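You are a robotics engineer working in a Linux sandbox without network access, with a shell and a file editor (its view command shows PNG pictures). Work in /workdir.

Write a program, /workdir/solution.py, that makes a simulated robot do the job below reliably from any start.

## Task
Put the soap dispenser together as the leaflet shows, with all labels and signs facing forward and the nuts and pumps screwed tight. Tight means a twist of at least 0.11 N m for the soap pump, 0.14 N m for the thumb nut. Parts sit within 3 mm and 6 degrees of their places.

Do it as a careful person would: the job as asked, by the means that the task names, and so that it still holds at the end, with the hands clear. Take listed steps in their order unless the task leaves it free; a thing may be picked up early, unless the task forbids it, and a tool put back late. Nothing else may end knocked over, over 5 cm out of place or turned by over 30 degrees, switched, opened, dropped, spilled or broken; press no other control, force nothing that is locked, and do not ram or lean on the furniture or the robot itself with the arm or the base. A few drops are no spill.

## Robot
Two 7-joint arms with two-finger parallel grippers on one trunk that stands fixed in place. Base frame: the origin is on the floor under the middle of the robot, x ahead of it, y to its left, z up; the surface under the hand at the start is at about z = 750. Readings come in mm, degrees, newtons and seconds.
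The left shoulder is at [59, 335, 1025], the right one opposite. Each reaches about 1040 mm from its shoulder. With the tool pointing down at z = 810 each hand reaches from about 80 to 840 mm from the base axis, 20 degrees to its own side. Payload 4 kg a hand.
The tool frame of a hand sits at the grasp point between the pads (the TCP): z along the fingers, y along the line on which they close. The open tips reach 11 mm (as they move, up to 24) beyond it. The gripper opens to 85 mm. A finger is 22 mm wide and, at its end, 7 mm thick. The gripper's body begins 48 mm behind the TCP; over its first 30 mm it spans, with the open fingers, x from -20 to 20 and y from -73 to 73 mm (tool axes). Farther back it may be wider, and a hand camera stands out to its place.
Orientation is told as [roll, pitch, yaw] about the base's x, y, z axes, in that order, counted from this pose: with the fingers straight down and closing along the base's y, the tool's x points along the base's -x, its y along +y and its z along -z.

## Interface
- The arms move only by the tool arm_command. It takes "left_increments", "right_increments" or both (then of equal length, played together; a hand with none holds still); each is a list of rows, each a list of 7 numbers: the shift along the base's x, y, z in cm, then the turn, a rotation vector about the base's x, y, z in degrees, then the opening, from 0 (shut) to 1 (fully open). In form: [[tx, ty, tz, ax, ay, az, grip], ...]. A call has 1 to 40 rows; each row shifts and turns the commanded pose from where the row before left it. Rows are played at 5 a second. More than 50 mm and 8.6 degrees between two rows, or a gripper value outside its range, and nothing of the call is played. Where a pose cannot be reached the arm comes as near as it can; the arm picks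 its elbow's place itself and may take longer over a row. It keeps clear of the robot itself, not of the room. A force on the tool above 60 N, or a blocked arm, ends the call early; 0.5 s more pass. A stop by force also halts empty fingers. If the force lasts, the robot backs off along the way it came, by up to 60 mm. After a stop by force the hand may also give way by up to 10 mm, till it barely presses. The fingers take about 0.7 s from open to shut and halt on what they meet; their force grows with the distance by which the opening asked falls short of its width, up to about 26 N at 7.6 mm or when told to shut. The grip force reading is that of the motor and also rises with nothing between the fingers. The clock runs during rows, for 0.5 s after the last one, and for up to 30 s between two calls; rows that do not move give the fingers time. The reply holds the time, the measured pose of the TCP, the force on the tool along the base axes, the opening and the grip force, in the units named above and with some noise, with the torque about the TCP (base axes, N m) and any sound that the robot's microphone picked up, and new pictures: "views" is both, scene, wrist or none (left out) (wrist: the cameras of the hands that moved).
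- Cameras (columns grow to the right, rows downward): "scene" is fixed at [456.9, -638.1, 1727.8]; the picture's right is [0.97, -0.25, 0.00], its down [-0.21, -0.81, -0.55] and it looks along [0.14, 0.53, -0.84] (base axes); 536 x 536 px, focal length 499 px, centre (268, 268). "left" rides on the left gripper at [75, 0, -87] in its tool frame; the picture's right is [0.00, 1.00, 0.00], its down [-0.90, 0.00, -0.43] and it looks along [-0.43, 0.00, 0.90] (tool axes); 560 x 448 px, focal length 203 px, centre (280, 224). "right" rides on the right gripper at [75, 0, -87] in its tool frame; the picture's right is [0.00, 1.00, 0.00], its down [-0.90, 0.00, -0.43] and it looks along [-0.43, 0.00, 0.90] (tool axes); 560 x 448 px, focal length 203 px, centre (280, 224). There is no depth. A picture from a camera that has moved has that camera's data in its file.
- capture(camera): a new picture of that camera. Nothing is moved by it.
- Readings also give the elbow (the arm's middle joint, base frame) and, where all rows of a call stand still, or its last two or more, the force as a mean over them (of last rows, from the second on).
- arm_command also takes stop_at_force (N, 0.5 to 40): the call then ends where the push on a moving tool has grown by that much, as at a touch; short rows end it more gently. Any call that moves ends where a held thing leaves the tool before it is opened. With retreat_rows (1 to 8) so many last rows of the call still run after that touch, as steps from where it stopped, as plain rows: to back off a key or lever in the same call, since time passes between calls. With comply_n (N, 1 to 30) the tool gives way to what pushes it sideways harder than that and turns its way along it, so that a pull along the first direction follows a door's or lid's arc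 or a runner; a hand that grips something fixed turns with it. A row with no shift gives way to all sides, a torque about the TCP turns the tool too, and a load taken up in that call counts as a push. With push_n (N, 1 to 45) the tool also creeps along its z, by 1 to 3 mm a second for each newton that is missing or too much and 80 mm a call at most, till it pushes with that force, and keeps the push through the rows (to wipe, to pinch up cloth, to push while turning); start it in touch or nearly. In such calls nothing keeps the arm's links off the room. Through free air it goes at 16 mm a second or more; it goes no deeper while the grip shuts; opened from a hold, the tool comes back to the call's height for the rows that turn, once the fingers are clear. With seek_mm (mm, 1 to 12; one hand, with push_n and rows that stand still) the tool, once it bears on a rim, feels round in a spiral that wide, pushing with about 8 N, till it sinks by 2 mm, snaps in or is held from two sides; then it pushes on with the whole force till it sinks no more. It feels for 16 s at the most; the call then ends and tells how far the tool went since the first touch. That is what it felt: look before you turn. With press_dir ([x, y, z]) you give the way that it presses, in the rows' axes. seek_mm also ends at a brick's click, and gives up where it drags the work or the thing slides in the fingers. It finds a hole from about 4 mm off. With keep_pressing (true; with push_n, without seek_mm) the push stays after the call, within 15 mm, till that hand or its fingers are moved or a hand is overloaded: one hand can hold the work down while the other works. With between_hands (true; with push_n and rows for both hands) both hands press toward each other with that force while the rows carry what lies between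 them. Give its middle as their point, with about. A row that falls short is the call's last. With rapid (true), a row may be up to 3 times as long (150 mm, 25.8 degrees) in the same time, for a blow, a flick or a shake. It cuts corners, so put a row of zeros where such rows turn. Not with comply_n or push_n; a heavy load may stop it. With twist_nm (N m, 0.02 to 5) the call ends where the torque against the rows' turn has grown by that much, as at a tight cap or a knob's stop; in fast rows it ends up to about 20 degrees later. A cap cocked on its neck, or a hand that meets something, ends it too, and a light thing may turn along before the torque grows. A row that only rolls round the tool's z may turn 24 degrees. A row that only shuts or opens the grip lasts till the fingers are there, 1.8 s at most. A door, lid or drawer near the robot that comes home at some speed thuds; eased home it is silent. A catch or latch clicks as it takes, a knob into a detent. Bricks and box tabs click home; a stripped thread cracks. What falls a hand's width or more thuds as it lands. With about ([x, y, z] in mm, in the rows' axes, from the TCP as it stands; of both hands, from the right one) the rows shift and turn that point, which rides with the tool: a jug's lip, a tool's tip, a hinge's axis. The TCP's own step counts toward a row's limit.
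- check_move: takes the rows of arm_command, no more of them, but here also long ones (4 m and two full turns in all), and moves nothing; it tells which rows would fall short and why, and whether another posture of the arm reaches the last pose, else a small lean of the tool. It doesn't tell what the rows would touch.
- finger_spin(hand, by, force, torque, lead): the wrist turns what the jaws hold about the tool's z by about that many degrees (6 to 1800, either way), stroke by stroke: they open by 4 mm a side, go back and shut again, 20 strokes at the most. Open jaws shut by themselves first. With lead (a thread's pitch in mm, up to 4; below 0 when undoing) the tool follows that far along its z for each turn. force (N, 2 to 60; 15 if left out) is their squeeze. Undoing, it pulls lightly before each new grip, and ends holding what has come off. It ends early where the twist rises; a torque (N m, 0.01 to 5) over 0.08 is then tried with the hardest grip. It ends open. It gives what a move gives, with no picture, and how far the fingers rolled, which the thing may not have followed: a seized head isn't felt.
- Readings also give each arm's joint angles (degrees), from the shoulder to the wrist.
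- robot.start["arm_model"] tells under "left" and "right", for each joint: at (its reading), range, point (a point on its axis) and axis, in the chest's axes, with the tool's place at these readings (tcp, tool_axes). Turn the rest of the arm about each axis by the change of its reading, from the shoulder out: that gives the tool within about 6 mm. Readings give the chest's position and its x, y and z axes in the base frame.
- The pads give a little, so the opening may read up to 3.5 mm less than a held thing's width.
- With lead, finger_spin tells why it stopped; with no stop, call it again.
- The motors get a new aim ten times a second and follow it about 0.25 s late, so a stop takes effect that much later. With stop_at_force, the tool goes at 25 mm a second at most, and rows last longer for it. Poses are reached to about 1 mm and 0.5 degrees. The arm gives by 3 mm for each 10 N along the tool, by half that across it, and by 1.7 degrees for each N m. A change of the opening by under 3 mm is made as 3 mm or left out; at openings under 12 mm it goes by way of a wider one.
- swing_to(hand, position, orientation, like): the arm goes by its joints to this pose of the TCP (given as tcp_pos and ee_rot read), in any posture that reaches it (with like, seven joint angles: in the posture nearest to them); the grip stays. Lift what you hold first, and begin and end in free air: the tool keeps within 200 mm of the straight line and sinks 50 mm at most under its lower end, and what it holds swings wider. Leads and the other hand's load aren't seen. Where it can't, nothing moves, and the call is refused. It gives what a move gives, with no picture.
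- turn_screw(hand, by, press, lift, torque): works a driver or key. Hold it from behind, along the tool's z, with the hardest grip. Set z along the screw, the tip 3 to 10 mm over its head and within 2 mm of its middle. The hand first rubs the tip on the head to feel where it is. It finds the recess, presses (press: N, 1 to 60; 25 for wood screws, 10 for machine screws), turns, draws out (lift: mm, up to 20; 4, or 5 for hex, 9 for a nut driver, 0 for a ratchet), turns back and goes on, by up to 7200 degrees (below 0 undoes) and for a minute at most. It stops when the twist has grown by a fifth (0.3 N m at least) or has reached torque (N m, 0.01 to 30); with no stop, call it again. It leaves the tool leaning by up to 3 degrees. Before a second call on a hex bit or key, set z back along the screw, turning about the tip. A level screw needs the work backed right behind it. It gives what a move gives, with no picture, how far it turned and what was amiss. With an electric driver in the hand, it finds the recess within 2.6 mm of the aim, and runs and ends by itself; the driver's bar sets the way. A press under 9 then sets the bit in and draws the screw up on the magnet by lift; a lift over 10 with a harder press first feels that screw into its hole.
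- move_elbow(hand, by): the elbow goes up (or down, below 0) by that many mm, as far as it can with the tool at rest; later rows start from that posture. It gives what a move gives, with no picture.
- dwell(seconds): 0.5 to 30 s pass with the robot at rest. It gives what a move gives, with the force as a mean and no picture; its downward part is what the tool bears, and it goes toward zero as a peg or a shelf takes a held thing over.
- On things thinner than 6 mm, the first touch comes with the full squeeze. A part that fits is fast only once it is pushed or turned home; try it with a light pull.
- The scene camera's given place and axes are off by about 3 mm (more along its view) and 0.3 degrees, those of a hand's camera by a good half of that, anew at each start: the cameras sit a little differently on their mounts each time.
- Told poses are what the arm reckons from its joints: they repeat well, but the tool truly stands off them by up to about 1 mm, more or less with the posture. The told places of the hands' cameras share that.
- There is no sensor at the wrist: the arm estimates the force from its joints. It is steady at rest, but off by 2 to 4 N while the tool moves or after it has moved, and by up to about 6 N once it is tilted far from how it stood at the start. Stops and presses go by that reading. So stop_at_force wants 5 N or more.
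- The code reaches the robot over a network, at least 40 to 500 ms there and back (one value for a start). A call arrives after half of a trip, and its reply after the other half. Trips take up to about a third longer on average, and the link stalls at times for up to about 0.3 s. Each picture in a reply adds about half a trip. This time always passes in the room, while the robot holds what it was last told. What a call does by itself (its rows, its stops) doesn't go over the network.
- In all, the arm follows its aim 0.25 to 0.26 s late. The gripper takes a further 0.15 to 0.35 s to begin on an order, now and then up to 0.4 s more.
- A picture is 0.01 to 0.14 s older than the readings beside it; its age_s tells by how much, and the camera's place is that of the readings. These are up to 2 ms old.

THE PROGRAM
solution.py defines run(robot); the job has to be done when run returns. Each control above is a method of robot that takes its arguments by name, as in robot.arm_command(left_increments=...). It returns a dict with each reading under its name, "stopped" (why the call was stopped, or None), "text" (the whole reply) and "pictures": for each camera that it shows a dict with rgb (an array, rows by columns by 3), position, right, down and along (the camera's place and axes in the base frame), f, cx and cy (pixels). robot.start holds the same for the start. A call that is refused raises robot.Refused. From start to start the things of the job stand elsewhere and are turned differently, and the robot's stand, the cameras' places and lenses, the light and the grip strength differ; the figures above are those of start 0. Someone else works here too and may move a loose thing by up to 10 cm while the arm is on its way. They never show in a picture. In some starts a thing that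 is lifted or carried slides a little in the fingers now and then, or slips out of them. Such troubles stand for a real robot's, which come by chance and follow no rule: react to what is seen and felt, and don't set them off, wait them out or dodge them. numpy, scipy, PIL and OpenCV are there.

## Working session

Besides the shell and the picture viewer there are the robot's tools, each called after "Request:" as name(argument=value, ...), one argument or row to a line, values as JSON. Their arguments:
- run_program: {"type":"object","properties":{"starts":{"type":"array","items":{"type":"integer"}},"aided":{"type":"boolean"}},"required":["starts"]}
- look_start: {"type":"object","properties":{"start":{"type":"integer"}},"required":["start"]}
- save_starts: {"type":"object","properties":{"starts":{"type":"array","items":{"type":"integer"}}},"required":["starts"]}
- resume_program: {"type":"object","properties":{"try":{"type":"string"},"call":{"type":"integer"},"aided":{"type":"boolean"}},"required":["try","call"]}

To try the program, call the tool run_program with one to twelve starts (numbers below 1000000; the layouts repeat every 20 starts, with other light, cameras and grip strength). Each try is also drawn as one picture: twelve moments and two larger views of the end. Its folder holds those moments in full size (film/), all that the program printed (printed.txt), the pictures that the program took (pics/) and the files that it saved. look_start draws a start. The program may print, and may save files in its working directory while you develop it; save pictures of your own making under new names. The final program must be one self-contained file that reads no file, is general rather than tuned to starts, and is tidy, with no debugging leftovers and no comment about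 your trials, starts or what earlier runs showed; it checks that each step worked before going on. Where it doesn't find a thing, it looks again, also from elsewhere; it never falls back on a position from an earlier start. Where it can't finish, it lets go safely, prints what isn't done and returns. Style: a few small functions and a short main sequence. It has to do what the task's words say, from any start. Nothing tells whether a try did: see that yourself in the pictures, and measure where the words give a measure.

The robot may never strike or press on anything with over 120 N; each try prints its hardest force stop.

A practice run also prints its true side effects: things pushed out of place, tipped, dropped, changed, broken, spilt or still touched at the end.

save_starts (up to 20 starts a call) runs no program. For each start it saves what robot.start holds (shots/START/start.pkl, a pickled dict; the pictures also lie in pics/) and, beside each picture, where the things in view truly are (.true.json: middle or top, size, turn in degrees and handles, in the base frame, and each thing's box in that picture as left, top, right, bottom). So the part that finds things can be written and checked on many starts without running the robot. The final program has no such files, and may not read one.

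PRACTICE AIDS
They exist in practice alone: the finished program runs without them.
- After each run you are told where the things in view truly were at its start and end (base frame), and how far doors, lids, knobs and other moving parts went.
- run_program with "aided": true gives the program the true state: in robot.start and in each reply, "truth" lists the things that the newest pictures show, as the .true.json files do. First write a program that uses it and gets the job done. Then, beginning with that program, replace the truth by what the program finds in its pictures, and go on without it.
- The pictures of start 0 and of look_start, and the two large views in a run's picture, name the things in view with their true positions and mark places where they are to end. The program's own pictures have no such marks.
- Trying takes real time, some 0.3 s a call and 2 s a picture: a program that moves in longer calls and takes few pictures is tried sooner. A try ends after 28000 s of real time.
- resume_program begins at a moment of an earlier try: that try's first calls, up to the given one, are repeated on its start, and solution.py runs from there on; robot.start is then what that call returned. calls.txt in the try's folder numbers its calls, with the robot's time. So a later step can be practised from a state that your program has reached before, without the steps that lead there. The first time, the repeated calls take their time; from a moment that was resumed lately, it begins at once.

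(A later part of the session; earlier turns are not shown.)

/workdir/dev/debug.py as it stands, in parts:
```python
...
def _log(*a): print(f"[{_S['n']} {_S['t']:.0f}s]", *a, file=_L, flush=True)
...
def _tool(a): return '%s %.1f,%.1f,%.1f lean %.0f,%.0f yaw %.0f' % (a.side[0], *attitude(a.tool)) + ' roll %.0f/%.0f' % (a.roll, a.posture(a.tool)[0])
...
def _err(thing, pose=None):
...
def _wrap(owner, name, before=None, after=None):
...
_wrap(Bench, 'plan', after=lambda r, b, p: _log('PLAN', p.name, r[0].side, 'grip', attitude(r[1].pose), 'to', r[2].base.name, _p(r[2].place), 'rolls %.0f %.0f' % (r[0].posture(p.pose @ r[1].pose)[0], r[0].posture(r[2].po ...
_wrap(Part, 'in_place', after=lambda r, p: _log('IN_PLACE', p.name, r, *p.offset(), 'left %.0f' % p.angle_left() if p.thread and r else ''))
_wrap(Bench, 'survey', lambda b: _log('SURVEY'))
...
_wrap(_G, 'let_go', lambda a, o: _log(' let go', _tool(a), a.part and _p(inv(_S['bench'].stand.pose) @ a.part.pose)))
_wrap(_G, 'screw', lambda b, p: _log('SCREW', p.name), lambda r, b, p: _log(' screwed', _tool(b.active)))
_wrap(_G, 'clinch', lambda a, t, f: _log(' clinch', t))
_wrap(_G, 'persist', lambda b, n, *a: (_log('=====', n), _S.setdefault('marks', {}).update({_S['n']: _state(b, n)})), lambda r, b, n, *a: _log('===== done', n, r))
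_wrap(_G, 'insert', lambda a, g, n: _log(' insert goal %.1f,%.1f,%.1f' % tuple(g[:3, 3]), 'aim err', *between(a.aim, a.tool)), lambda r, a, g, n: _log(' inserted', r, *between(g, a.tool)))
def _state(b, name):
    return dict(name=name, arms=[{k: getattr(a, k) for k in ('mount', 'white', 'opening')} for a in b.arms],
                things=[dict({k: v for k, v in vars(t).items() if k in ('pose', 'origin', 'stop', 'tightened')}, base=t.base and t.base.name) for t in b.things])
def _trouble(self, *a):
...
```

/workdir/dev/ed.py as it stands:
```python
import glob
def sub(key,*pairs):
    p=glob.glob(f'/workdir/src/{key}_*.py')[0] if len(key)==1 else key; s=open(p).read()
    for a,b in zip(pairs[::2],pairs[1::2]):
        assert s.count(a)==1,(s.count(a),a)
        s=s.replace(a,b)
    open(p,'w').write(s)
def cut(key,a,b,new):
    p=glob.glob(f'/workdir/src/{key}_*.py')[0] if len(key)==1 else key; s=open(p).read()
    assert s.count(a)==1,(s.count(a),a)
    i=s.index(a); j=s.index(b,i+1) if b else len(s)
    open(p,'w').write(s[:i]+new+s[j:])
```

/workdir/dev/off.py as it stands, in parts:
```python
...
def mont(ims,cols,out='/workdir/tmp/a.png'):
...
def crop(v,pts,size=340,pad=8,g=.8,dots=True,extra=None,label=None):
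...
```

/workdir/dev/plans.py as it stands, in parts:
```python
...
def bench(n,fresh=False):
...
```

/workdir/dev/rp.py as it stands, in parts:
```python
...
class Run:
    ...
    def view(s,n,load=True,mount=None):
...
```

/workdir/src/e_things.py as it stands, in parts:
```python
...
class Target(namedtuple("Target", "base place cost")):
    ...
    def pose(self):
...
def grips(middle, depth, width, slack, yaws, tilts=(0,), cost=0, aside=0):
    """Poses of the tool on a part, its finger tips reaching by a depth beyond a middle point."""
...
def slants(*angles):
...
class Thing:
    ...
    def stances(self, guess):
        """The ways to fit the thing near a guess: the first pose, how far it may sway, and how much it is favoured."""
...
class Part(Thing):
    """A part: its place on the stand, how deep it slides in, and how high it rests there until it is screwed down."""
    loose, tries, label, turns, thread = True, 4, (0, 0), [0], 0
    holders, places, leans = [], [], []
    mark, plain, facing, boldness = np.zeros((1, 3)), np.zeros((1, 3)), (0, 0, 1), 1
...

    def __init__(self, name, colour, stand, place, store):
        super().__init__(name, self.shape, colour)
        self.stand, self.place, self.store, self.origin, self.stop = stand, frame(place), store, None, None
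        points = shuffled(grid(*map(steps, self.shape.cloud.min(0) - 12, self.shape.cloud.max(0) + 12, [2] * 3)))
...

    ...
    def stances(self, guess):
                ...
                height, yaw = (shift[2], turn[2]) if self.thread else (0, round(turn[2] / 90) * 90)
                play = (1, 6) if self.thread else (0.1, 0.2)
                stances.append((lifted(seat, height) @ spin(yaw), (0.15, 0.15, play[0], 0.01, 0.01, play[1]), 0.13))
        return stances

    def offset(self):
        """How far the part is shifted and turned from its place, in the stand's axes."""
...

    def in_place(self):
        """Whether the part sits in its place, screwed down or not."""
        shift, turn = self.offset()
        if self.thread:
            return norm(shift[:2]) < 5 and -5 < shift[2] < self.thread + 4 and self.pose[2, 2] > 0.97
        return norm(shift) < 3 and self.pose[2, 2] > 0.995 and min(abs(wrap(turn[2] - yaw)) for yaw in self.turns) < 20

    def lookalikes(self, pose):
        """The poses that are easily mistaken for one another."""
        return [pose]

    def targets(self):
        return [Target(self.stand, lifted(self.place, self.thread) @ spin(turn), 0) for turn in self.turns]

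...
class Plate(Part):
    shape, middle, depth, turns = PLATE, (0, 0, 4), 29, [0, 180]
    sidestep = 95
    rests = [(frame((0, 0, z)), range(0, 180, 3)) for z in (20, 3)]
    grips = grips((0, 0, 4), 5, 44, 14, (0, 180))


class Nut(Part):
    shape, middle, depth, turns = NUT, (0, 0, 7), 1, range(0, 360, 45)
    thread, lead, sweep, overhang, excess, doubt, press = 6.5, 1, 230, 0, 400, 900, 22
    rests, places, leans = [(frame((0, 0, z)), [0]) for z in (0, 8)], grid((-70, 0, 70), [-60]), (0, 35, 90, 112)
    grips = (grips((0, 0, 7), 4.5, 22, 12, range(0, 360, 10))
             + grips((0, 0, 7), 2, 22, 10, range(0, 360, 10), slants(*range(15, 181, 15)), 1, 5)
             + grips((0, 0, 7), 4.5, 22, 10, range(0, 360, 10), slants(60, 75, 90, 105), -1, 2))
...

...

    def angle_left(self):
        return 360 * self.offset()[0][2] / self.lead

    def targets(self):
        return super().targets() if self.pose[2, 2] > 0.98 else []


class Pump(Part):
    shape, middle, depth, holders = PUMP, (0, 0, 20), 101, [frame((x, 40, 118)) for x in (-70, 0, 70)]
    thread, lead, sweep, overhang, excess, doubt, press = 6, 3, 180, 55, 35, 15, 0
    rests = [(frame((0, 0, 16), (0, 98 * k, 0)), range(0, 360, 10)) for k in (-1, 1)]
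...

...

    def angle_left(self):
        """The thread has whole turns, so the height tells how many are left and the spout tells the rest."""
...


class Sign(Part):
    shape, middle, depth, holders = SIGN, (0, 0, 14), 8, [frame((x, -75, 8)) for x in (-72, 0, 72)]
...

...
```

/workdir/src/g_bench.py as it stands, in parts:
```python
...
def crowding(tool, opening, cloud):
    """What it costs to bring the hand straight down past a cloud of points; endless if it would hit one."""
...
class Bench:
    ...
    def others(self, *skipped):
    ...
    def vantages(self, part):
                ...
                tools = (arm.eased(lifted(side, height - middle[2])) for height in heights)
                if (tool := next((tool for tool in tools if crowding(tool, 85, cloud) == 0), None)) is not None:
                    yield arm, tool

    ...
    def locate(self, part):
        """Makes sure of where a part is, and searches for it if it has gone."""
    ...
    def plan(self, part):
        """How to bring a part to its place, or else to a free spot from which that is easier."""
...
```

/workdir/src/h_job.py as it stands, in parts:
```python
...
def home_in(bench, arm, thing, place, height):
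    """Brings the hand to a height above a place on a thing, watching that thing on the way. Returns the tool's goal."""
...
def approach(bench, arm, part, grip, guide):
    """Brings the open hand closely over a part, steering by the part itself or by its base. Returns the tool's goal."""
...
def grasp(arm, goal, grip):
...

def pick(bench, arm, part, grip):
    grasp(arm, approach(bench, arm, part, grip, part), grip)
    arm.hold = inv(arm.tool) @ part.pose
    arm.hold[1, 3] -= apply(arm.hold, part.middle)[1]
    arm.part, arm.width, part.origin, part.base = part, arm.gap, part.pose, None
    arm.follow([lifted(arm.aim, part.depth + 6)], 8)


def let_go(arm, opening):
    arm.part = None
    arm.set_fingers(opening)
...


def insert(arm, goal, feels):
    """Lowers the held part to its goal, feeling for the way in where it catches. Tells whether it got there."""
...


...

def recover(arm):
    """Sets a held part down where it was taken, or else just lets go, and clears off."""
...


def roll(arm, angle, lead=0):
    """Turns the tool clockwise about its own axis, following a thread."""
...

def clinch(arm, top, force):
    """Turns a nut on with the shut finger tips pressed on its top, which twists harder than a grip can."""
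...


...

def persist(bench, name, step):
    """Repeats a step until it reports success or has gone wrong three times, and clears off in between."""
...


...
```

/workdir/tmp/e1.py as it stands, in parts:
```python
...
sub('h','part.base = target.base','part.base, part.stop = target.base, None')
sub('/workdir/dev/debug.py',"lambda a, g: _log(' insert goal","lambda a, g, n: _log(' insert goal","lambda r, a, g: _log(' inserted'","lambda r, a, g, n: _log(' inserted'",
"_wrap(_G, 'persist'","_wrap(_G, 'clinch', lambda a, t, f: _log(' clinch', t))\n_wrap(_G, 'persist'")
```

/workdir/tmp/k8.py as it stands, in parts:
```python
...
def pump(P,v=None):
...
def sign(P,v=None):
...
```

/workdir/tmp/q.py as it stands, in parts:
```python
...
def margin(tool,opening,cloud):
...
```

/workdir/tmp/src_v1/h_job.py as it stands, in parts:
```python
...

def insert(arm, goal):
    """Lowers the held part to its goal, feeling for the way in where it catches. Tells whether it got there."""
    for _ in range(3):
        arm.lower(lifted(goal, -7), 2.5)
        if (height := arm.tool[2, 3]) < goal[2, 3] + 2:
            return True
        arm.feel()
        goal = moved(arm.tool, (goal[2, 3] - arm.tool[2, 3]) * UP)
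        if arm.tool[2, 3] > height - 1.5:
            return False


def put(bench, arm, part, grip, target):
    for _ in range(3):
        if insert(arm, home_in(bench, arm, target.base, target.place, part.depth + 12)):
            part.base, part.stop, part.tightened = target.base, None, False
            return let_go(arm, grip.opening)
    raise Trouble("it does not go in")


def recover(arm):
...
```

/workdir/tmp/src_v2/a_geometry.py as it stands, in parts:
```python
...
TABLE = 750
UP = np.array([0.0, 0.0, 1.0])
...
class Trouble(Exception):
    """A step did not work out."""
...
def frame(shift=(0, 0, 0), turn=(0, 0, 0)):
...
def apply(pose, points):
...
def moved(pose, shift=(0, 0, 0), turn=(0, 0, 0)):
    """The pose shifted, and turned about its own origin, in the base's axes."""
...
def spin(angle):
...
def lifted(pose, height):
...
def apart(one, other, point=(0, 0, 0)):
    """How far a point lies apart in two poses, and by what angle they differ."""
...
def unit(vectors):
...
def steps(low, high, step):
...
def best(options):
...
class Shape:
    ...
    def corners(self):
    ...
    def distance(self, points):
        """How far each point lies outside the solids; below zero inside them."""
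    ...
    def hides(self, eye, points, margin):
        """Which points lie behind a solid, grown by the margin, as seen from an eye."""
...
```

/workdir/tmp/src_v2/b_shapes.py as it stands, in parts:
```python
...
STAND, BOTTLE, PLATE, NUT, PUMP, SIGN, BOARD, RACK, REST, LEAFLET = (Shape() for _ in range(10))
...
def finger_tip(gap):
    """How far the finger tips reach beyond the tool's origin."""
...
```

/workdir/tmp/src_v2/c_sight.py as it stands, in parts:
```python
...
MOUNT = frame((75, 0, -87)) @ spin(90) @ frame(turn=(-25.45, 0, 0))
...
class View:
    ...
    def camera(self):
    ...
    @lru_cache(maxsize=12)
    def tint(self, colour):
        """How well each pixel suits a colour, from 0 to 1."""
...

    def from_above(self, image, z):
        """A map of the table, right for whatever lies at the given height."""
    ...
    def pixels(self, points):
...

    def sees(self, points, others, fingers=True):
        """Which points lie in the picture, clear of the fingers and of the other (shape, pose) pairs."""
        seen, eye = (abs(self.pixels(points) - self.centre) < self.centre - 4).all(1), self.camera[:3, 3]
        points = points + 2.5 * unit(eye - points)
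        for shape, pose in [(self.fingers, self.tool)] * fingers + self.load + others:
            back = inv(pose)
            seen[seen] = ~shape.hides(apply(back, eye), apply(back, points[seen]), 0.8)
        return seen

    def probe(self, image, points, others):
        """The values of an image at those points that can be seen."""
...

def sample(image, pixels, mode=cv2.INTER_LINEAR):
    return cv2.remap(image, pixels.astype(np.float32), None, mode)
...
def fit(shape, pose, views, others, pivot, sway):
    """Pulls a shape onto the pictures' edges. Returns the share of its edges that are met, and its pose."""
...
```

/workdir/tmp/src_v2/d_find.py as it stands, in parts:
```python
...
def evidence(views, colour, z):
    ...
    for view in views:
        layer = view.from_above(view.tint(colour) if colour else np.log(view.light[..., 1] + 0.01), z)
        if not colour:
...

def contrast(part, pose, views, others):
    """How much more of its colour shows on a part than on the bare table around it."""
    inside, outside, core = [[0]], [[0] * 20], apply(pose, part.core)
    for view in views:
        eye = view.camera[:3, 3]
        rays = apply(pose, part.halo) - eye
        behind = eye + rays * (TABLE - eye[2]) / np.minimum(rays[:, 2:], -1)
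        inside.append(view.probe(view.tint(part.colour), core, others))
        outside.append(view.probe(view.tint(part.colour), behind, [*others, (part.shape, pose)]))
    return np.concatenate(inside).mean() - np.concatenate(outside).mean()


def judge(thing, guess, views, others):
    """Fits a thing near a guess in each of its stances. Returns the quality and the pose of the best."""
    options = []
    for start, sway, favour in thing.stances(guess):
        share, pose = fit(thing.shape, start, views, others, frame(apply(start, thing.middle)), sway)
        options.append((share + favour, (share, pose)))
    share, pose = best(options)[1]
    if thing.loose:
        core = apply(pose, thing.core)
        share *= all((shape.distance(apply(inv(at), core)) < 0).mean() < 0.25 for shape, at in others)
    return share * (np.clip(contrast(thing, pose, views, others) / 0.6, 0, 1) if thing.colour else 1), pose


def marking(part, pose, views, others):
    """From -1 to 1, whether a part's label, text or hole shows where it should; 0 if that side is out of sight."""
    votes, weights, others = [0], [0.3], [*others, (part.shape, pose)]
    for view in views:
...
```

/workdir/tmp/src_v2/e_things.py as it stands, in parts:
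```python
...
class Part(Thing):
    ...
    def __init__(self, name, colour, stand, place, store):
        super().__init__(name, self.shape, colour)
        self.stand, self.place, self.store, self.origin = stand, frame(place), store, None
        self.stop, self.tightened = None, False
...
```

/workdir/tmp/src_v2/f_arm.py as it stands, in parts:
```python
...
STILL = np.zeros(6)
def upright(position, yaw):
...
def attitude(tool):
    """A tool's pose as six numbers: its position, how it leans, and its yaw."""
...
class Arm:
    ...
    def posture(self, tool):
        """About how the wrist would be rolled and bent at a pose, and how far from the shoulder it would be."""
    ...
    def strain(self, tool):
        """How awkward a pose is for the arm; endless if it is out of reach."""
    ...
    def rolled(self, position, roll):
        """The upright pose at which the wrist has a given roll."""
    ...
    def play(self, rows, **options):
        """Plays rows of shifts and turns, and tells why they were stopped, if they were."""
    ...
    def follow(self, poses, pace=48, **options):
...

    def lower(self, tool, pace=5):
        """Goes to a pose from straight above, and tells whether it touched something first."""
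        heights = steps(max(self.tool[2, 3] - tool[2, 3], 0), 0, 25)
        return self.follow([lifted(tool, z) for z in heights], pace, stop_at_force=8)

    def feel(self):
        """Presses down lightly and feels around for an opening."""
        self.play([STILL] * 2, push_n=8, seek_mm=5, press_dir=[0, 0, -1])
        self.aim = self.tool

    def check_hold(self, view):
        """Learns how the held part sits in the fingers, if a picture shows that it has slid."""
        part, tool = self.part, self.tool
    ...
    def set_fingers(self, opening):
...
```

```bash
cd /workdir && cp -r src tmp/src_v3 && python3 - <<'E'
import sys; sys.path.insert(0,'dev')
from ed import *
# --- arm
cut('f','    def lower(self','    def check_hold','''    def lower(self, tool, pace=5):
        """Goes to a pose from straight above, and tells whether it touched something first."""
        way = [lifted(tool, z) for z in steps(max(self.tool[2, 3] - tool[2, 3], 0), 0, 25)]
        legs = [way[:1], way] if apart(way[0], self.tool)[0] > 3 else [way]
        return any(self.follow(leg, pace, stop_at_force=8) for leg in legs)

    def feel(self):
        """Presses down lightly and feels around for an opening."""
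        self.play([STILL] * 2, push_n=8, seek_mm=5, press_dir=[0, 0, -1])
        self.aim = self.tool

''')
# --- things
sub('e','''    loose, tries, label, turns, thread = True, 4, (0, 0), [0], 0
''','''    loose, tries, label, turns, thread, drop = True, 4, (0, 0), [0], 0, 0
''',
'''self.stand, self.place, self.store, self.origin, self.stop = stand, frame(place), store, None, None''','''self.stand, self.place, self.store, self.origin = stand, frame(place), store, None''',
'''        return [Target(self.stand, lifted(self.place, self.thread) @ spin(turn), 0) for turn in self.turns]''',
'''        return [Target(self.stand, lifted(self.place, self.thread + self.drop) @ spin(turn), 0) for turn in self.turns]''',
'''    shape, middle, depth, turns = PLATE, (0, 0, 4), 29, [0, 180]
    sidestep = 95
''','''    shape, middle, depth, turns = PLATE, (0, 0, 4), 23, [0, 180]
    sidestep, drop = 95, 6
''',
'''    grips = grips((0, 0, 4), 5, 44, 14, (0, 180))''','''    grips = grips((0, 0, 4), 11, 44, 14, (0, 180)) + grips((0, 0, 4), 3, 44, 14, (0, 180), cost=30)''',
'''    thread, lead, sweep, overhang, excess, doubt, press = 6.5, 1, 230, 0, 400, 900, 22''','''    thread, lead, sweep, overhang = 6.5, 1, 230, 0''',
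'''slants(*range(15, 181, 15)), 1, 5)''','''slants(*range(15, 181, 15)), 4, 5)''',
'''    def angle_left(self):
        return 360 * self.offset()[0][2] / self.lead

''','''    def finished(self):
        return self.tightened and self.offset()[0][2] < 2.5

''',
'''    thread, lead, sweep, overhang, excess, doubt, press = 6, 3, 180, 55, 35, 15, 0''','''    thread, lead, sweep, overhang, started, allowance = 6, 3, 180, 55, False, 2''',
'''    def lookalikes(self, pose):
        """The poses that''','''    def finished(self):
        return self.in_place()

    def lookalikes(self, pose):
        """The poses that''')
cut('e','''    def angle_left(self):
        """The thread has''','''class Sign''','''    def in_place(self):
        return super().in_place() and (self.started or abs(self.offset()[1][2]) < 60)

    def finished(self):
        shift, turn = self.offset()
        return self.tightened and shift[2] < 1.4 and abs(turn[2]) < 4


''')
# --- job
cut('h','def pick(','def let_go','''def pick(bench, arm, part, grip):
    grasp(arm, approach(bench, arm, part, grip, part.holders and part.base or part), grip)
    arm.hold = inv(arm.tool) @ part.pose
    arm.hold[1, 3] -= apply(arm.hold, part.middle)[1]
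    arm.part, arm.width, part.origin, part.base = part, arm.gap, part.pose, None
    if arm.follow([lifted(arm.aim, part.depth + 6)], 5, stop_at_force=16):
        raise Trouble("it is stuck")


''')
cut('h','def insert(','def recover','''def insert(arm, goal):
    """Lowers the held part to its goal, feeling for the way in if it catches just short. Tells whether it got there."""
    enough = goal[2, 3] + min(2 + arm.part.depth / 4, 4.5)
    arm.lower(lifted(goal, -7), 2.5)
    if enough < (height := arm.tool[2, 3]) < goal[2, 3] + 15:
        arm.feel()
        if arm.tool[2, 3] < height - 1.5:
            arm.lower(lifted(arm.tool, goal[2, 3] - 7 - arm.tool[2, 3]), 2.5)
    return arm.tool[2, 3] <= enough


def put(bench, arm, part, grip, target):
    for x, y in (0, 0), (0, 0), (1.3, 0), (-1.3, 0), (0, 1.3), (0, -1.3):
        if insert(arm, moved(home_in(bench, arm, target.base, target.place, part.depth + 12), (x, y, 0))):
            part.base, part.started = target.base, False
            return let_go(arm, grip.opening)
    raise Trouble("it does not go in")


''')
cut('h','def clinch(','def persist','''def straddle(bench, part):
    """Brings the open hand over a part on its thread. Returns the arm, the grip and the tool's position for turning."""
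    _, arm, grip = best((-abs(arm.posture(part.pose @ grip.pose)[0]) / 300 - arm.strain(arm.rolled(part.pose[:3, 3], 0)), arm, grip)
                        for arm, grip in product(bench.arms, part.grips) if not grip.cost)
    position = approach(bench, arm, part, grip, bench.stand)[:3, 3]
    position[2] = apply(bench.stand.pose @ part.place, grip.pose[:3, 3])[2] + 1
    return arm, grip, position


def wind(arm, part, grip, position, angle):
    """Turns a part on its thread stroke by stroke, clockwise or back. Once it is tight, the fingers slip on it."""
    way, angle = np.sign(angle), abs(angle)
    while angle > 0:
        grasp(arm, upright(position, attitude(arm.aim)[5]), grip)
        stroke = min(angle, max(way * arm.posture(arm.tool)[0] + part.sweep / 2, 10))
        roll(arm, way * stroke, part.lead)
        arm.set_fingers(grip.opening)
        if (angle := angle - stroke) > 0:
            arm.follow([lifted(arm.aim, part.overhang)])
            roll(arm, -way * part.sweep)
    let_go(arm, grip.opening)


def clinch(arm, top):
    """Turns a nut on with the shut finger tips pressed on its top, which twists harder than a grip can."""
    arm.set_fingers(0)
    roll(arm, arm.posture(arm.tool)[0] - 70)
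    arm.follow([upright(top + (finger_tip(0) + 3) * UP, attitude(arm.aim)[5])], 8)
    stopped = any(arm.play(rows, push_n=26) for rows in ([STILL] * 5, [np.r_[0, 0, 0, -10 * UP]] * 14 + [STILL]))
    arm.play([np.r_[10 * UP, 0, 0, 0]] * 4 + [STILL])
    if stopped:
        raise Trouble("the last turn was stopped")


def screw_nut(bench, nut):
    turns = max(nut.offset()[0][2], 0) / nut.lead + 1.1
    arm, grip, position = straddle(bench, nut)
    wind(arm, nut, grip, position, 360 * turns)
    nut.pose = bench.stand.pose @ nut.place
    clinch(arm, apply(nut.pose, nut.shape.corners[:, 2].max() * UP))
    nut.tightened = True


def screw_pump(bench, pump):
    """The thread has two whole turns, so the spout ends up pointing as it did when the thread caught."""
    yaw = pump.offset()[1][2]
    arm, grip, position = straddle(bench, pump)
    grasp(arm, upright(position + UP, attitude(arm.aim)[5]), grip)
    arm.follow([lifted(arm.aim, 3)], 1.5)
    roll(arm, yaw - pump.allowance)
    pump.started = True
    wind(arm, pump, grip, position, 755)
    pump.pose, pump.tightened = bench.stand.pose @ pump.place, True


def undo_pump(bench, pump):
    """Unscrews a pump that has not ended up right, so that it can be started anew."""
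    pump.allowance -= np.clip(pump.offset()[1][2], -2, 2) * pump.tightened
    arm, grip, position = straddle(bench, pump)
    pump.tightened = False
    wind(arm, pump, grip, position, -745)
    pump.pose, pump.started = lifted(pump.pose, pump.thread - pump.offset()[0][2]) @ spin(25), False


def advance(bench, part):
    """Looks how far a part has got and does the next thing for it. Tells whether it was finished already."""
    bench.locate(part)
    if part.finished():
        return True
    if not (part.tightened or part.in_place()):
        arm, grip, target = bench.plan(part)
        pick(bench, arm, part, grip)
        put(bench, arm, part, grip, target)
    elif isinstance(part, Nut):
        screw_nut(bench, part)
    else:
        (undo_pump if part.started else screw_pump)(bench, part)


''')
sub('dev/debug.py',"*p.offset(), 'left %.0f' % p.angle_left() if p.thread and r else ''))","*p.offset()))",
"_wrap(_G, 'screw', lambda b, p: _log('SCREW', p.name), lambda r, b, p: _log(' screwed', _tool(b.active)))","for _n in ('screw_nut', 'screw_pump', 'undo_pump'): _wrap(_G, _n, lambda b, p, n=_n: _log(n.upper(), p.name, *p.offset()), lambda r, b, p: _log(' screwed', _tool(b.active)))\n_wrap(Pump, 'finished', after=lambda r, p: p.tightened and _log('FINAL', p.name, r, *p.offset(), _err(p)))\n_wrap(Nut, 'finished', after=lambda r, p: p.tightened and _log('FINAL', p.name, r, *p.offset(), _err(p)))",
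"lambda a, t, f: _log(' clinch', t)","lambda a, t: _log(' clinch', t)",
"lambda a, g, n: _log(' insert goal","lambda a, g: _log(' insert goal","lambda r, a, g, n: _log(' inserted'","lambda r, a, g: _log(' inserted'",
"'origin', 'stop', 'tightened'","'origin', 'started', 'tightened'")
E
grep -n "conditioner sign" runs/034_start11/debug.txt | grep find | cut -c1-170 | sed -n '1,22p'; grep -h "feel\|first touch" runs/034_*/debug.txt -B3 | grep "insert goal\|touch:" | cut -c1-100 | head -5
```

```text
36:[30 77s]   find conditioner sign 6 v True q 0.00/0.48 n11 329.7,148.5,758.0 y-90.0 t0.0 ERR [-0.3  0.5 -0. ] y-0 T0 1.7s
335:[291 820s]   find conditioner sign 6 v True q 0.52/0.52 n9 331.8,148.1,757.2 y-96.1 t0.0 ERR [ 1.8  0.1 -0.8] y-6 T0 1.6s
819:[946 2518s]   find conditioner sign 6 v True q 0.50/0.50 n9 329.4,148.3,758.0 y-90.0 t0.0 ERR [-0.6  0.3 -0. ] y-0 T0 1.8s
845:[959 2569s]   find conditioner sign 2 v True q 0.52/0.52 n9 330.0,148.5,758.0 y-90.0 t0.0 ERR [-0.   0.5 -0. ] y-0 T0 0.9s
849:[961 2575s]   find conditioner sign 3 v True q 0.57/0.57 n1 330.1,148.6,758.0 y90.0 t0.0 ERR [ 0.1  0.6 -0. ] y-180 T0 0.1s
853:[964 2585s]   find conditioner sign 4 v True q 0.61/0.61 n1 330.1,148.3,758.0 y90.0 t0.0 ERR [ 0.1  0.3 -0. ] y-180 T0 0.1s
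857:[968 2597s]   find conditioner sign 5 v True q 0.67/0.67 n1 330.1,148.2,758.0 y90.0 t0.0 ERR [ 0.1  0.2 -0. ] y-180 T0 0.2s
861:[972 2610s]   find conditioner sign 6 v True q 0.70/0.70 n1 330.0,148.1,758.0 y-90.0 t0.0 ERR [-0.   0.1 -0. ] y0 T0 0.2s
869:[978 2626s]   find conditioner sign 1 v True q 0.62/0.62 n1 329.3,148.9,757.8 y-89.7 t0.0 ERR [-0.7  0.9 -0.2] y0 T0 0.1s
871:[981 2635s]   find conditioner sign 2 v True q 0.76/0.76 n1 329.5,148.3,757.5 y-89.8 t0.0 ERR [-0.5  0.3 -0.5] y0 T0 0.1s
884:[998 2678s]   find conditioner sign 2 v False q 0.05/0.05 n9 305.8,-50.0,761.6 y-137.8 t0.0 ERR [-0.2  0.1 -0.4] y0 T0 0.8s
901:[1014 2716s]   find conditioner sign 6 v True q 0.00/0.63 n4 305.8,-48.9,762.2 y-138.1 t0.0 ERR [-0.2  1.1  0.2] y-0 T0 0.7s
910:[1018 2731s]   find conditioner sign 2 v False q 0.06/0.06 n9 305.1,-48.2,762.2 y-137.8 t0.0 ERR [-0.9  1.8  0.2] y0 T0 0.7s
913:[1022 2743s]   find conditioner sign 2 v False q 0.00/0.00 n9 305.1,-48.2,762.2 y-137.8 t0.0 ERR [-0.9  1.8  0.2] y0 T0 0.8s
916:[1026 2756s]   find conditioner sign 2 v False q 0.00/0.00 n9 305.1,-48.2,762.2 y-137.8 t0.0 ERR [-0.9  1.8  0.2] y0 T0 0.7s
919:[1030 2771s]   find conditioner sign 2 v False q 0.00/0.00 n9 305.1,-48.2,762.2 y-137.8 t0.0 ERR [-0.9  1.8  0.2] y0 T0 0.7s
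922:[1034 2784s]   find conditioner sign 2 v False q 0.00/0.00 n9 305.1,-48.2,762.2 y-137.8 t0.0 ERR [-0.9  1.8  0.2] y0 T0 0.6s
925:[1038 2798s]   find conditioner sign 2 v False q 0.00/0.00 n9 305.1,-48.2,762.2 y-137.8 t0.0 ERR [-0.9  1.8  0.2] y0 T0 0.6s
928:[1042 2812s]   find conditioner sign 2 v False q 0.31/0.31 n9 305.1,-48.2,762.2 y-137.8 t0.0 ERR [-0.9  1.8  0.2] y0 T0 0.7s
933:[1048 2828s]   find conditioner sign 2 v False q 0.00/0.00 n9 305.1,-48.2,762.2 y-137.8 t0.0 ERR [-0.9  1.8  0.2] y0 T0 0.6s
936:[1052 2842s]   find conditioner sign 2 v False q 0.00/0.00 n9 305.1,-48.2,762.2 y-137.8 t0.0 ERR [-0.9  1.8  0.2] y0 T0 0.8s
939:[1056 2855s]   find conditioner sign 2 v False q 0.00/0.00 n9 305.1,-48.2,762.2 y-137.8 t0.0 ERR [-0.9  1.8  0.2] y0 T0 0.9s
[217 586s]  insert goal 338.4,-87.7,894.5 aim err [0.1 0.1 0.4] [ 0.2 -0.   0.1]
[220 614s]    > arm_command r  the right tool went since the first touch: [4.4, 3.3, 0.6] [341.4, -8
[226 624s]  insert goal 338.5,-88.0,894.5 aim err [ 0.1  0.3 -0.6] [ 0.2 -0.   0. ]
[229 652s]    > arm_command r  the right tool went since the first touch: [0.8, -5.2, 0.9] [340.9, -
[262 736s]  insert goal 339.0,-87.4,893.0 aim err [0.2 0.5 0.1] [ 0.3  0.1 -0.2]
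```

```bash
cd /workdir && cat > tmp/d3.py <<'E'
import sys; sys.path.insert(0,'/workdir/dev')
from reg import *
R=Run('034_start11'); N=[n for n in R.looks if 994<=n<=998 or 1016<=n<=1018]; print(N); ims=[]
for n in N:
    v=R.view(n); b=R.bench(n); t=R.t['conditioner sign']; t.pose=b.stand.pose@t.place; O=b.others(t)
    H=v.probe(v.hsv,apply(t.pose,t.core),O); C=v.probe(v.rgb,apply(t.pose,t.core),O)
    print(n,len(H),len(H) and (np.median(H,0).round(2).tolist(),np.median(C,0).round(2).tolist()),v.arm.white.round(2).tolist())
    ims.append(crop(v,apply(t.pose,t.shape.cloud),(340,300),30,1,False,None,str(n)))
mont(ims,4)
E
python3 tmp/d3.py
```

```text
[996, 998, 1016, 1018]
996 0 0 [0.8100000023841858, 0.7799999713897705, 0.6700000166893005]
998 60 ([29.65999984741211, 0.38999998569488525, 1.2200000286102295], [1.0, 0.7699999809265137, 0.5]) [0.8100000023841858, 0.7799999713897705, 0.6700000166893005]
1016 0 0 [0.8100000023841858, 0.7799999713897705, 0.6700000166893005]
1018 60 ([29.65999984741211, 0.4000000059604645, 1.2100000381469727], [0.9800000190734863, 0.7599999904632568, 0.49000000953674316]) [0.8100000023841858, 0.7799999713897705, 0.6700000166893005]
```

View /workdir/tmp/a.png

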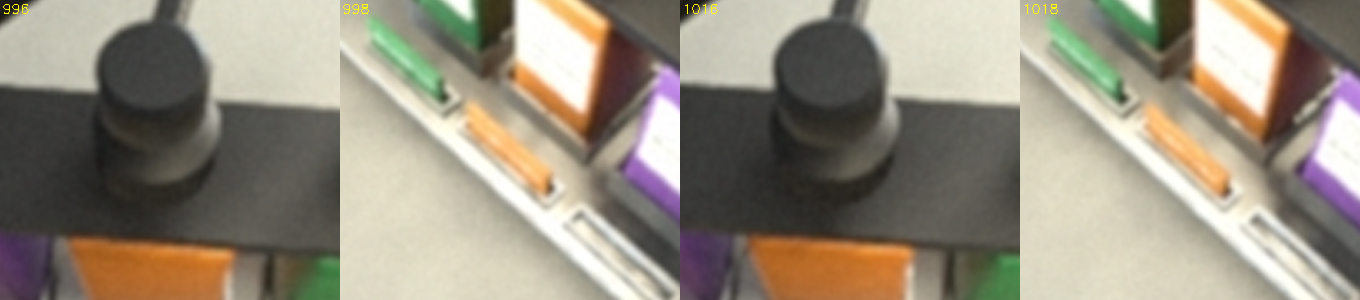

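```bash
cd /workdir && python3 - <<'E'
import sys; sys.path.insert(0,'dev')
from ed import *
cut('d','def contrast(','def marking','''def contrast(part, pose, views, others):
    """From 0 to 1, how much more of its colour shows on a part than on the table around it. A pale shade counts less."""
    low, high = part.colour
    inside, outside, core = [[(0, 0)]], [[(0, 0)] * 20], apply(pose, part.core)
    for view in views:
        eye, tints = view.camera[:3, 3], view.tints(part.colour, ((low[0], 0.7 * low[1], low[2]), high))
        rays = apply(pose, part.halo) - eye
        behind = eye + rays * (TABLE - eye[2]) / np.minimum(rays[:, 2:], -1)
        inside.append(view.probe(tints, core, others))
        outside.append(view.probe(tints, behind, [*others, (part.shape, pose)]))
    return np.clip((np.concatenate(inside).mean(0) - np.concatenate(outside).mean(0)) / 0.6, 0, (1, 0.8)).max()


def judge(thing, guess, views, others):
    """Fits a thing near a guess in each of its stances. Returns the quality and the pose of the best."""
    options = []
    for start, sway, favour in thing.stances(guess):
        quality, pose = fit(thing.shape, start, views, others, frame(apply(start, thing.middle)), sway)
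        if thing.loose:
            core = apply(pose, thing.core)
            quality *= all((shape.distance(apply(inv(at), core)) < 0).mean() < 0.25 for shape, at in others)
        if thing.colour and quality:
            quality *= contrast(thing, pose, views, others)
        options.append((quality + favour * (quality > 0.3), (quality, pose)))
    return best(options)[1]


''')
sub('d','view.tint(colour) if colour','view.tints(colour)[..., 0] if colour')
cut('c','    def tint(self','    def from_above','''    def tints(self, *colours):
        """How well each pixel suits each of some colours, from 0 to 1."""
        margins = [np.minimum(self.hsv - low, high - self.hsv) / np.float32((4, 0.1, 0.1)) for low, high in np.float32(colours)]
        return np.clip(np.dstack([margin.min(2) for margin in margins]) + 0.5, 0, 1)

''')
cut('c','    def sees(self','    def probe','''    def sees(self, points, others, fingers=True):
        """Which points lie in the picture, clear of the fingers and of the other (shape, pose) pairs."""
        seen = (abs(self.pixels(points) - self.centre) < self.centre - 4).all(1)
        seen[seen] = exposed(self.camera[:3, 3], points[seen], [(self.fingers, self.tool)] * fingers + self.load + others)
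        return seen

''')
sub('c','''def sample(image''','''def exposed(eye, points, others):
    """Which points are not hidden from an eye by any of some (shape, pose) pairs."""
    seen, points = np.ones(len(points), bool), points + 2.5 * unit(eye - points)
    for shape, pose in others:
        back = inv(pose)
        seen[seen] = ~shape.hides(apply(back, eye), apply(back, points[seen]), 0.8)
    return seen


def sample(image''')
sub('e','''                play = (1, 6) if self.thread else (0.1, 0.2)
                stances.append((lifted(seat, height) @ spin(yaw), (0.15, 0.15, play[0], 0.01, 0.01, play[1]), 0.13))''',
'''                sink, twist, favour = (1, 6, 0.13) if self.thread else (0.1, 0.2, 0.22)
                stances.append((lifted(seat, height) @ spin(yaw), (0.15, 0.15, sink, 0.01, 0.01, twist), favour))''')
sub('g','''                if (tool := next((tool for tool in tools if crowding(tool, 85, cloud) == 0), None)) is not None:
                    yield arm, tool''','''                tool = next((tool for tool in tools if crowding(tool, 85, cloud) == 0), None)
                if tool is not None and exposed((tool @ MOUNT)[:3, 3], apply(part.pose, part.core), self.others(part)).mean() > 0.2:
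                    yield arm, tool''')
E
grep -n "core" src/*.py | cut -c1-170
```

```text
src/d_find.py:26:        for points, weight in (thing.core, 1), (thing.halo, -1.15):
src/d_find.py:34:    scores, layer = np.zeros((len(yaws), *CELLS), np.float32), lru_cache(None)(partial(evidence, views))
src/d_find.py:37:        scores[:, np.min([norm(cells - shoulder[:2], axis=2) for shoulder in SHOULDERS.values()], 0) > 770] = -np.inf
src/d_find.py:39:        scores[:, norm(cells - thing.pose[:2, 3], axis=2) > 170] = -np.inf
src/d_find.py:41:        for score, turn in zip(scores, np.exp(1j * np.radians(yaws))):
src/d_find.py:44:            score += (window[:CELLS[0], :CELLS[1]] * (weight if colour else complex(weight / turn ** 2))).real
src/d_find.py:46:        k, i, j = np.unravel_index(scores.argmax(), scores.shape)
src/d_find.py:48:        scores[abs(wrap(np.array(yaws) - yaws[k])) < 25, max(i - 4, 0):i + 5, max(j - 4, 0):j + 5] = -np.inf
src/d_find.py:54:    inside, outside, core = [[(0, 0)]], [[(0, 0)] * 20], apply(pose, part.core)
src/d_find.py:59:        inside.append(view.probe(tints, core, others))
src/d_find.py:70:            core = apply(pose, thing.core)
src/d_find.py:71:            quality *= all((shape.distance(apply(inv(at), core)) < 0).mean() < 0.25 for shape, at in others)
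src/e_things.py:59:        self.core, self.halo = points[bare & (abs(distance + 2) < 1.5)][:60], points[abs(distance - 9) < 3][:90]
src/g_bench.py:158:                if tool is not None and exposed((tool @ MOUNT)[:3, 3], apply(part.pose, part.core), self.others(part)).mean() > 0.2:
```

```bash
cd /workdir && cat dev/plans.py; (OMP_NUM_THREADS=1 python3 dev/reg.py hold '' 034_start{0,2,4,5,11,16} | cut -c1-150)
```

```text
"""offline: survey on stored views, then plan chains"""
import sys,time; sys.path.insert(0,'/workdir/dev')
from rp import *
import rp
def bench(n,fresh=False):
    b=Bench(types.SimpleNamespace(start=rp._start,Refused=KeyError)); f=f'/workdir/tmp/survey{n}.pkl'
    try:
        assert not fresh
        S=pickle.load(open(f,'rb'))
        for t in b.things: t.pose=S[t.name]
    except (FileNotFoundError,AssertionError):
        s=Start(n,ns); V=s.v('survey'); b.overview=lambda:V
        for a in b.arms: a.mount=frame()
        b.survey(); pickle.dump({t.name:t.pose for t in b.things},open(f,'wb'))
        _MID = {STAND: (0, 0, 67.5), BOTTLE: (0, 0, 67.5), PLATE: (0, 0, 4), NUT: (0, 0, 7), PUMP: (0, -7.5, -26), SIGN: (0, 0, 14), BOARD: (0, 0, 8), RACK: (0, 0, 59), LEAFLET: (0, 0, 133), REST: (0, 0, 10)}
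        for t in b.things[:-1]:
            key = 'soap pump' if t.shape is PUMP else 'thumb nut' if t.shape is NUT else t.name
            if t.pose is None: print(n,t.name,'MISSING'); continue
            c=apply(t.pose,_MID[t.shape]); T=s.t(key)
            if not T: continue
            u=min(T,key=lambda u:norm(c-u['centre'])); tilt=np.degrees(np.arccos(np.clip(t.pose[2,2],-1,1)))
            if norm(c-u['centre'])>2.5 or abs(tilt-u['tilt'])>2.5: print(n,t.name,'err',c-u['centre'],'tilt %.0f/%d'%(tilt,u['tilt']))
    for p in b.parts:
        if p.pose is not None: b.seat(p)
    return b
def chain(b,n,show=6):
    for p in b.parts:
        if p.pose is None: continue
        for k in range(4):
            if p.in_place(): break
            try: t0=time.time(); arm,g,t=b.plan(p)
            except Trouble as e: print(n,p.name,e,P(p.pose)); break
            cl=b.cloud(p); r0,r1=(crowding(q@g.pose,g.opening,np.r_[cl,apply(q,p.shape.cloud)]) for q in (p.pose,t.pose))
            s0,s1=arm.strain(p.pose@g.pose),arm.strain(t.pose@g.pose)
            if g.cost+t.cost+r0+r1+s0+s1>show+7*(p.shape is SIGN): print(n,p.name,arm.side,'grip %.1f room %.1f %.1f strain %.1f %.1f'%(g.cost,r0,r1,s0,s1),'->',t.base.name,'lean',attitude(p.pose@g.pose)[3:5],attitude(t.pose@g.pose)[3:5],P(t.place),"%.1fs"%(time.time()-t0))
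            p.pose,p.base=(levelled(t.pose,p.middle) if t.cost else t.pose),t.base
        p.pose=b.stand.pose@p.place
if __name__=='__main__':
    for n in map(int,sys.argv[2:]): chain(bench(n,sys.argv[1]=='fresh'),n); sys.stdout.flush()
start0 412 right thumb nut n23 0.69 0.69 [ 0.6  0.3 -1.   0.  -3.9] [ 0.6  0.3 -1.   0.  -3.9] BAD
start0 416 right thumb nut n23 0.64 0.64 [-0.3 -0.3 -0.4  0.  -3.9] [-0.3 -0.3 -0.4  0.  -3.9] BAD
start2 387 right thumb nut n20 0.56 0.72 [ 0.6 -0.6 -0.3  0.   0.1] [ 0.7 -0.8 -0.2  0.   3.5] BAD
start2 390 right thumb nut n24 0.72 0.72 [ 0.9 -0.2  0.2  0.  -3.9] [ 0.9 -0.2  0.2  0.  -3.9] BAD
start2 397 right thumb nut n24 0.72 0.72 [ 0.6 -0.2 -0.1  0.  -3.9] [ 0.6 -0.2 -0.1  0.  -3.9] BAD
start4 150 body wash refill n120 0.50 0.78 [0.7 0.6 1.4 0.4 0.2] [ 0.5  0.9 -1.3 -0.1  0.3] 
start4 752 shampoo sign n73 0.57 0.67 [ 0.1  1.2 -0.3 -0.1  0.1] [-0.6  1.2 -0.8 -0.1  0.9] 
start4 789 shampoo sign n75 0.56 0.68 [-0.4  0.9  0.4  0.2  0.2] [ 1.6  0.2 -0.9  0.2  0.6] 
start4 840 conditioner sign n73 0.59 0.81 [ 0.5  0.1  0.1 -0.3  0. ] [ 2.5  0.2 -2.3 -0.4  1.1] BAD
start4 921 body wash sign n75 0.47 0.75 [-1.8  1.3  2.4 -0.3 -1.9] [ 0.6  0.4 -0.1 -0.4  1.1] 
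start5 179 lock plate n156 0.47 0.81 [-0.1 -0.2 -0.9 -0.3 -4.7] [ 0.1 -1.3 -1.2 -0.2 -0.6] 
start5 357 right thumb nut n13 0.47 0.57 [-0.3 -0.3  0.7  0.   0.2] [-2.6  0.9 -0.8  0.   7. ] BAD
start5 381 right thumb nut n22 0.76 0.76 [ 0.2 -0.2  0.1  0.  -5. ] [ 0.2 -0.2  0.1  0.  -5. ] BAD
start5 385 right thumb nut n22 0.75 0.75 [ 0.1 -0.6  0.1  0.  -5. ] [ 0.1 -0.6  0.1  0.  -5. ] BAD
start5 536 shampoo pump n96 0.62 0.67 [ 1.1 -0.9  0.1  4.5 -0.9] [ 0.1 -0.8 -0.7  0.6 -0.1] 
start5 618 conditioner pump n50 0.53 0.53 [ 1.4 -1.3 -1.1  6.  -0.9] [ 1.4 -1.3 -1.1  6.  -0.9] BAD
start5 621 conditioner pump n50 0.50 0.50 [ 1.1 -1.  -1.1  6.5 -0.9] [ 1.1 -1.  -1.1  6.5 -0.9] BAD
start5 700 body wash pump n104 0.60 0.75 [ 1.3  0.5 -0.1  0.6 -0.9] [-0.   0.4 -0.8  0.1  0.4] 
start5 890 body wash sign n73 0.52 0.74 [ 0.4 -0.4 -0.3 -0.4  0.3] [ 1.7 -0.4 -0.6 -0.4  0.4] 
start5 923 body wash sign n75 0.28 0.81 [-2.  -1.2  4.4 -0.4 -1.8] [ 0.  -1.   0.6 -0.4  1.7] 
start11 115 conditioner refill n127 0.50 0.87 [-0.4 -0.3  5.5 -0.1  0. ] [-0.5  0.2 -0.4 -0.1  0.1] 
start11 204 lock plate n182 0.39 0.73 [-0.   1.3  5.4  0.2  0.2] [0.1 1.6 0.6 0.2 0.2] 
start11 213 lock plate n156 0.54 0.69 [ 0.   1.8 -0.1  0.2 -3.6] [-0.3  1.5  0.1  0.5 -1.9] 
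start11 217 lock plate n160 0.61 0.73 [-0.5  1.2  0.1  0.2 -1.8] [-0.6  1.1 -0.  -0.2  0.2] 
start11 251 lock plate n179 0.40 0.74 [-0.9  0.6  4.   0.2  0.2] [-0.4  1.2  0.1 -0.   0.1] 
start11 317 lock plate n168 0.28 0.74 [0.  0.9 6.  0.  0.2] [ 0.2  0.9 -0.4  0.   0.3] 
start11 691 conditioner pump n77 0.62 0.69 [-1.7  0.2 -0.8  6.9  0.2] [-2.1  0.7 -0.3  5.9  1.1] BAD
start11 694 conditioner pump n47 0.63 0.63 [-1.7  0.8 -0.6  5.9 -0.9] [-1.7  0.8 -0.6  5.9 -0.9] BAD
start11 699 conditioner pump n47 0.65 0.65 [-1.2  0.7  0.2  5.9 -0.9] [-1.2  0.7  0.2  5.9 -0.9] BAD
start11 702 conditioner pump n47 0.63 0.63 [-1.9  1.  -0.5  5.9 -0.9] [-1.9  1.  -0.5  5.9 -0.9] BAD
start11 783 body wash pump n98 0.57 0.66 [-0.2  0.2  0.1  0.3 -0.8] [-1.4  1.1  0.4  0.4  1.3] 
start11 987 conditioner sign n56 0.53 0.63 [-0.8  0.  -1.   0.3  0.3] [-0.4 -0.3 -0.6  0.3  1. ] 
start11 1274 body wash sign n75 0.40 0.69 [-0.   0.2  1.7  0.   0. ] [-1.   0.2 -0.9  0.1  0.8] 
start11 1311 body wash sign n75 0.20 0.67 [-0.7  0.7  4.   0.3  0.2] [ 0.7 -0.7 -0.6  0.3  0.4] 
start16 52 shampoo refill n143 0.48 0.90 [-0.3 -0.2 -1.5 10.6  0.2] [-0.7  0.  -1.5  1.2  0.2] 
start16 151 body wash refill n30 0.15 0.15 [ 0.1 -1.8  2.9 -0.3  0.2] [ 0.1 -1.8  2.9 -0.3  0.2] BAD
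start16 628 conditioner pump n47 0.55 0.55 [ 1.9 -1.3  2.1  0.4  0.2] [ 1.9 -1.3  2.1  0.4  0.2] BAD
start16 838 conditioner sign n58 0.27 0.76 [-3.2 -1.7  0.5  0.2 -0.7] [-0.5 -1.   1.6  0.3  1.5] 
```

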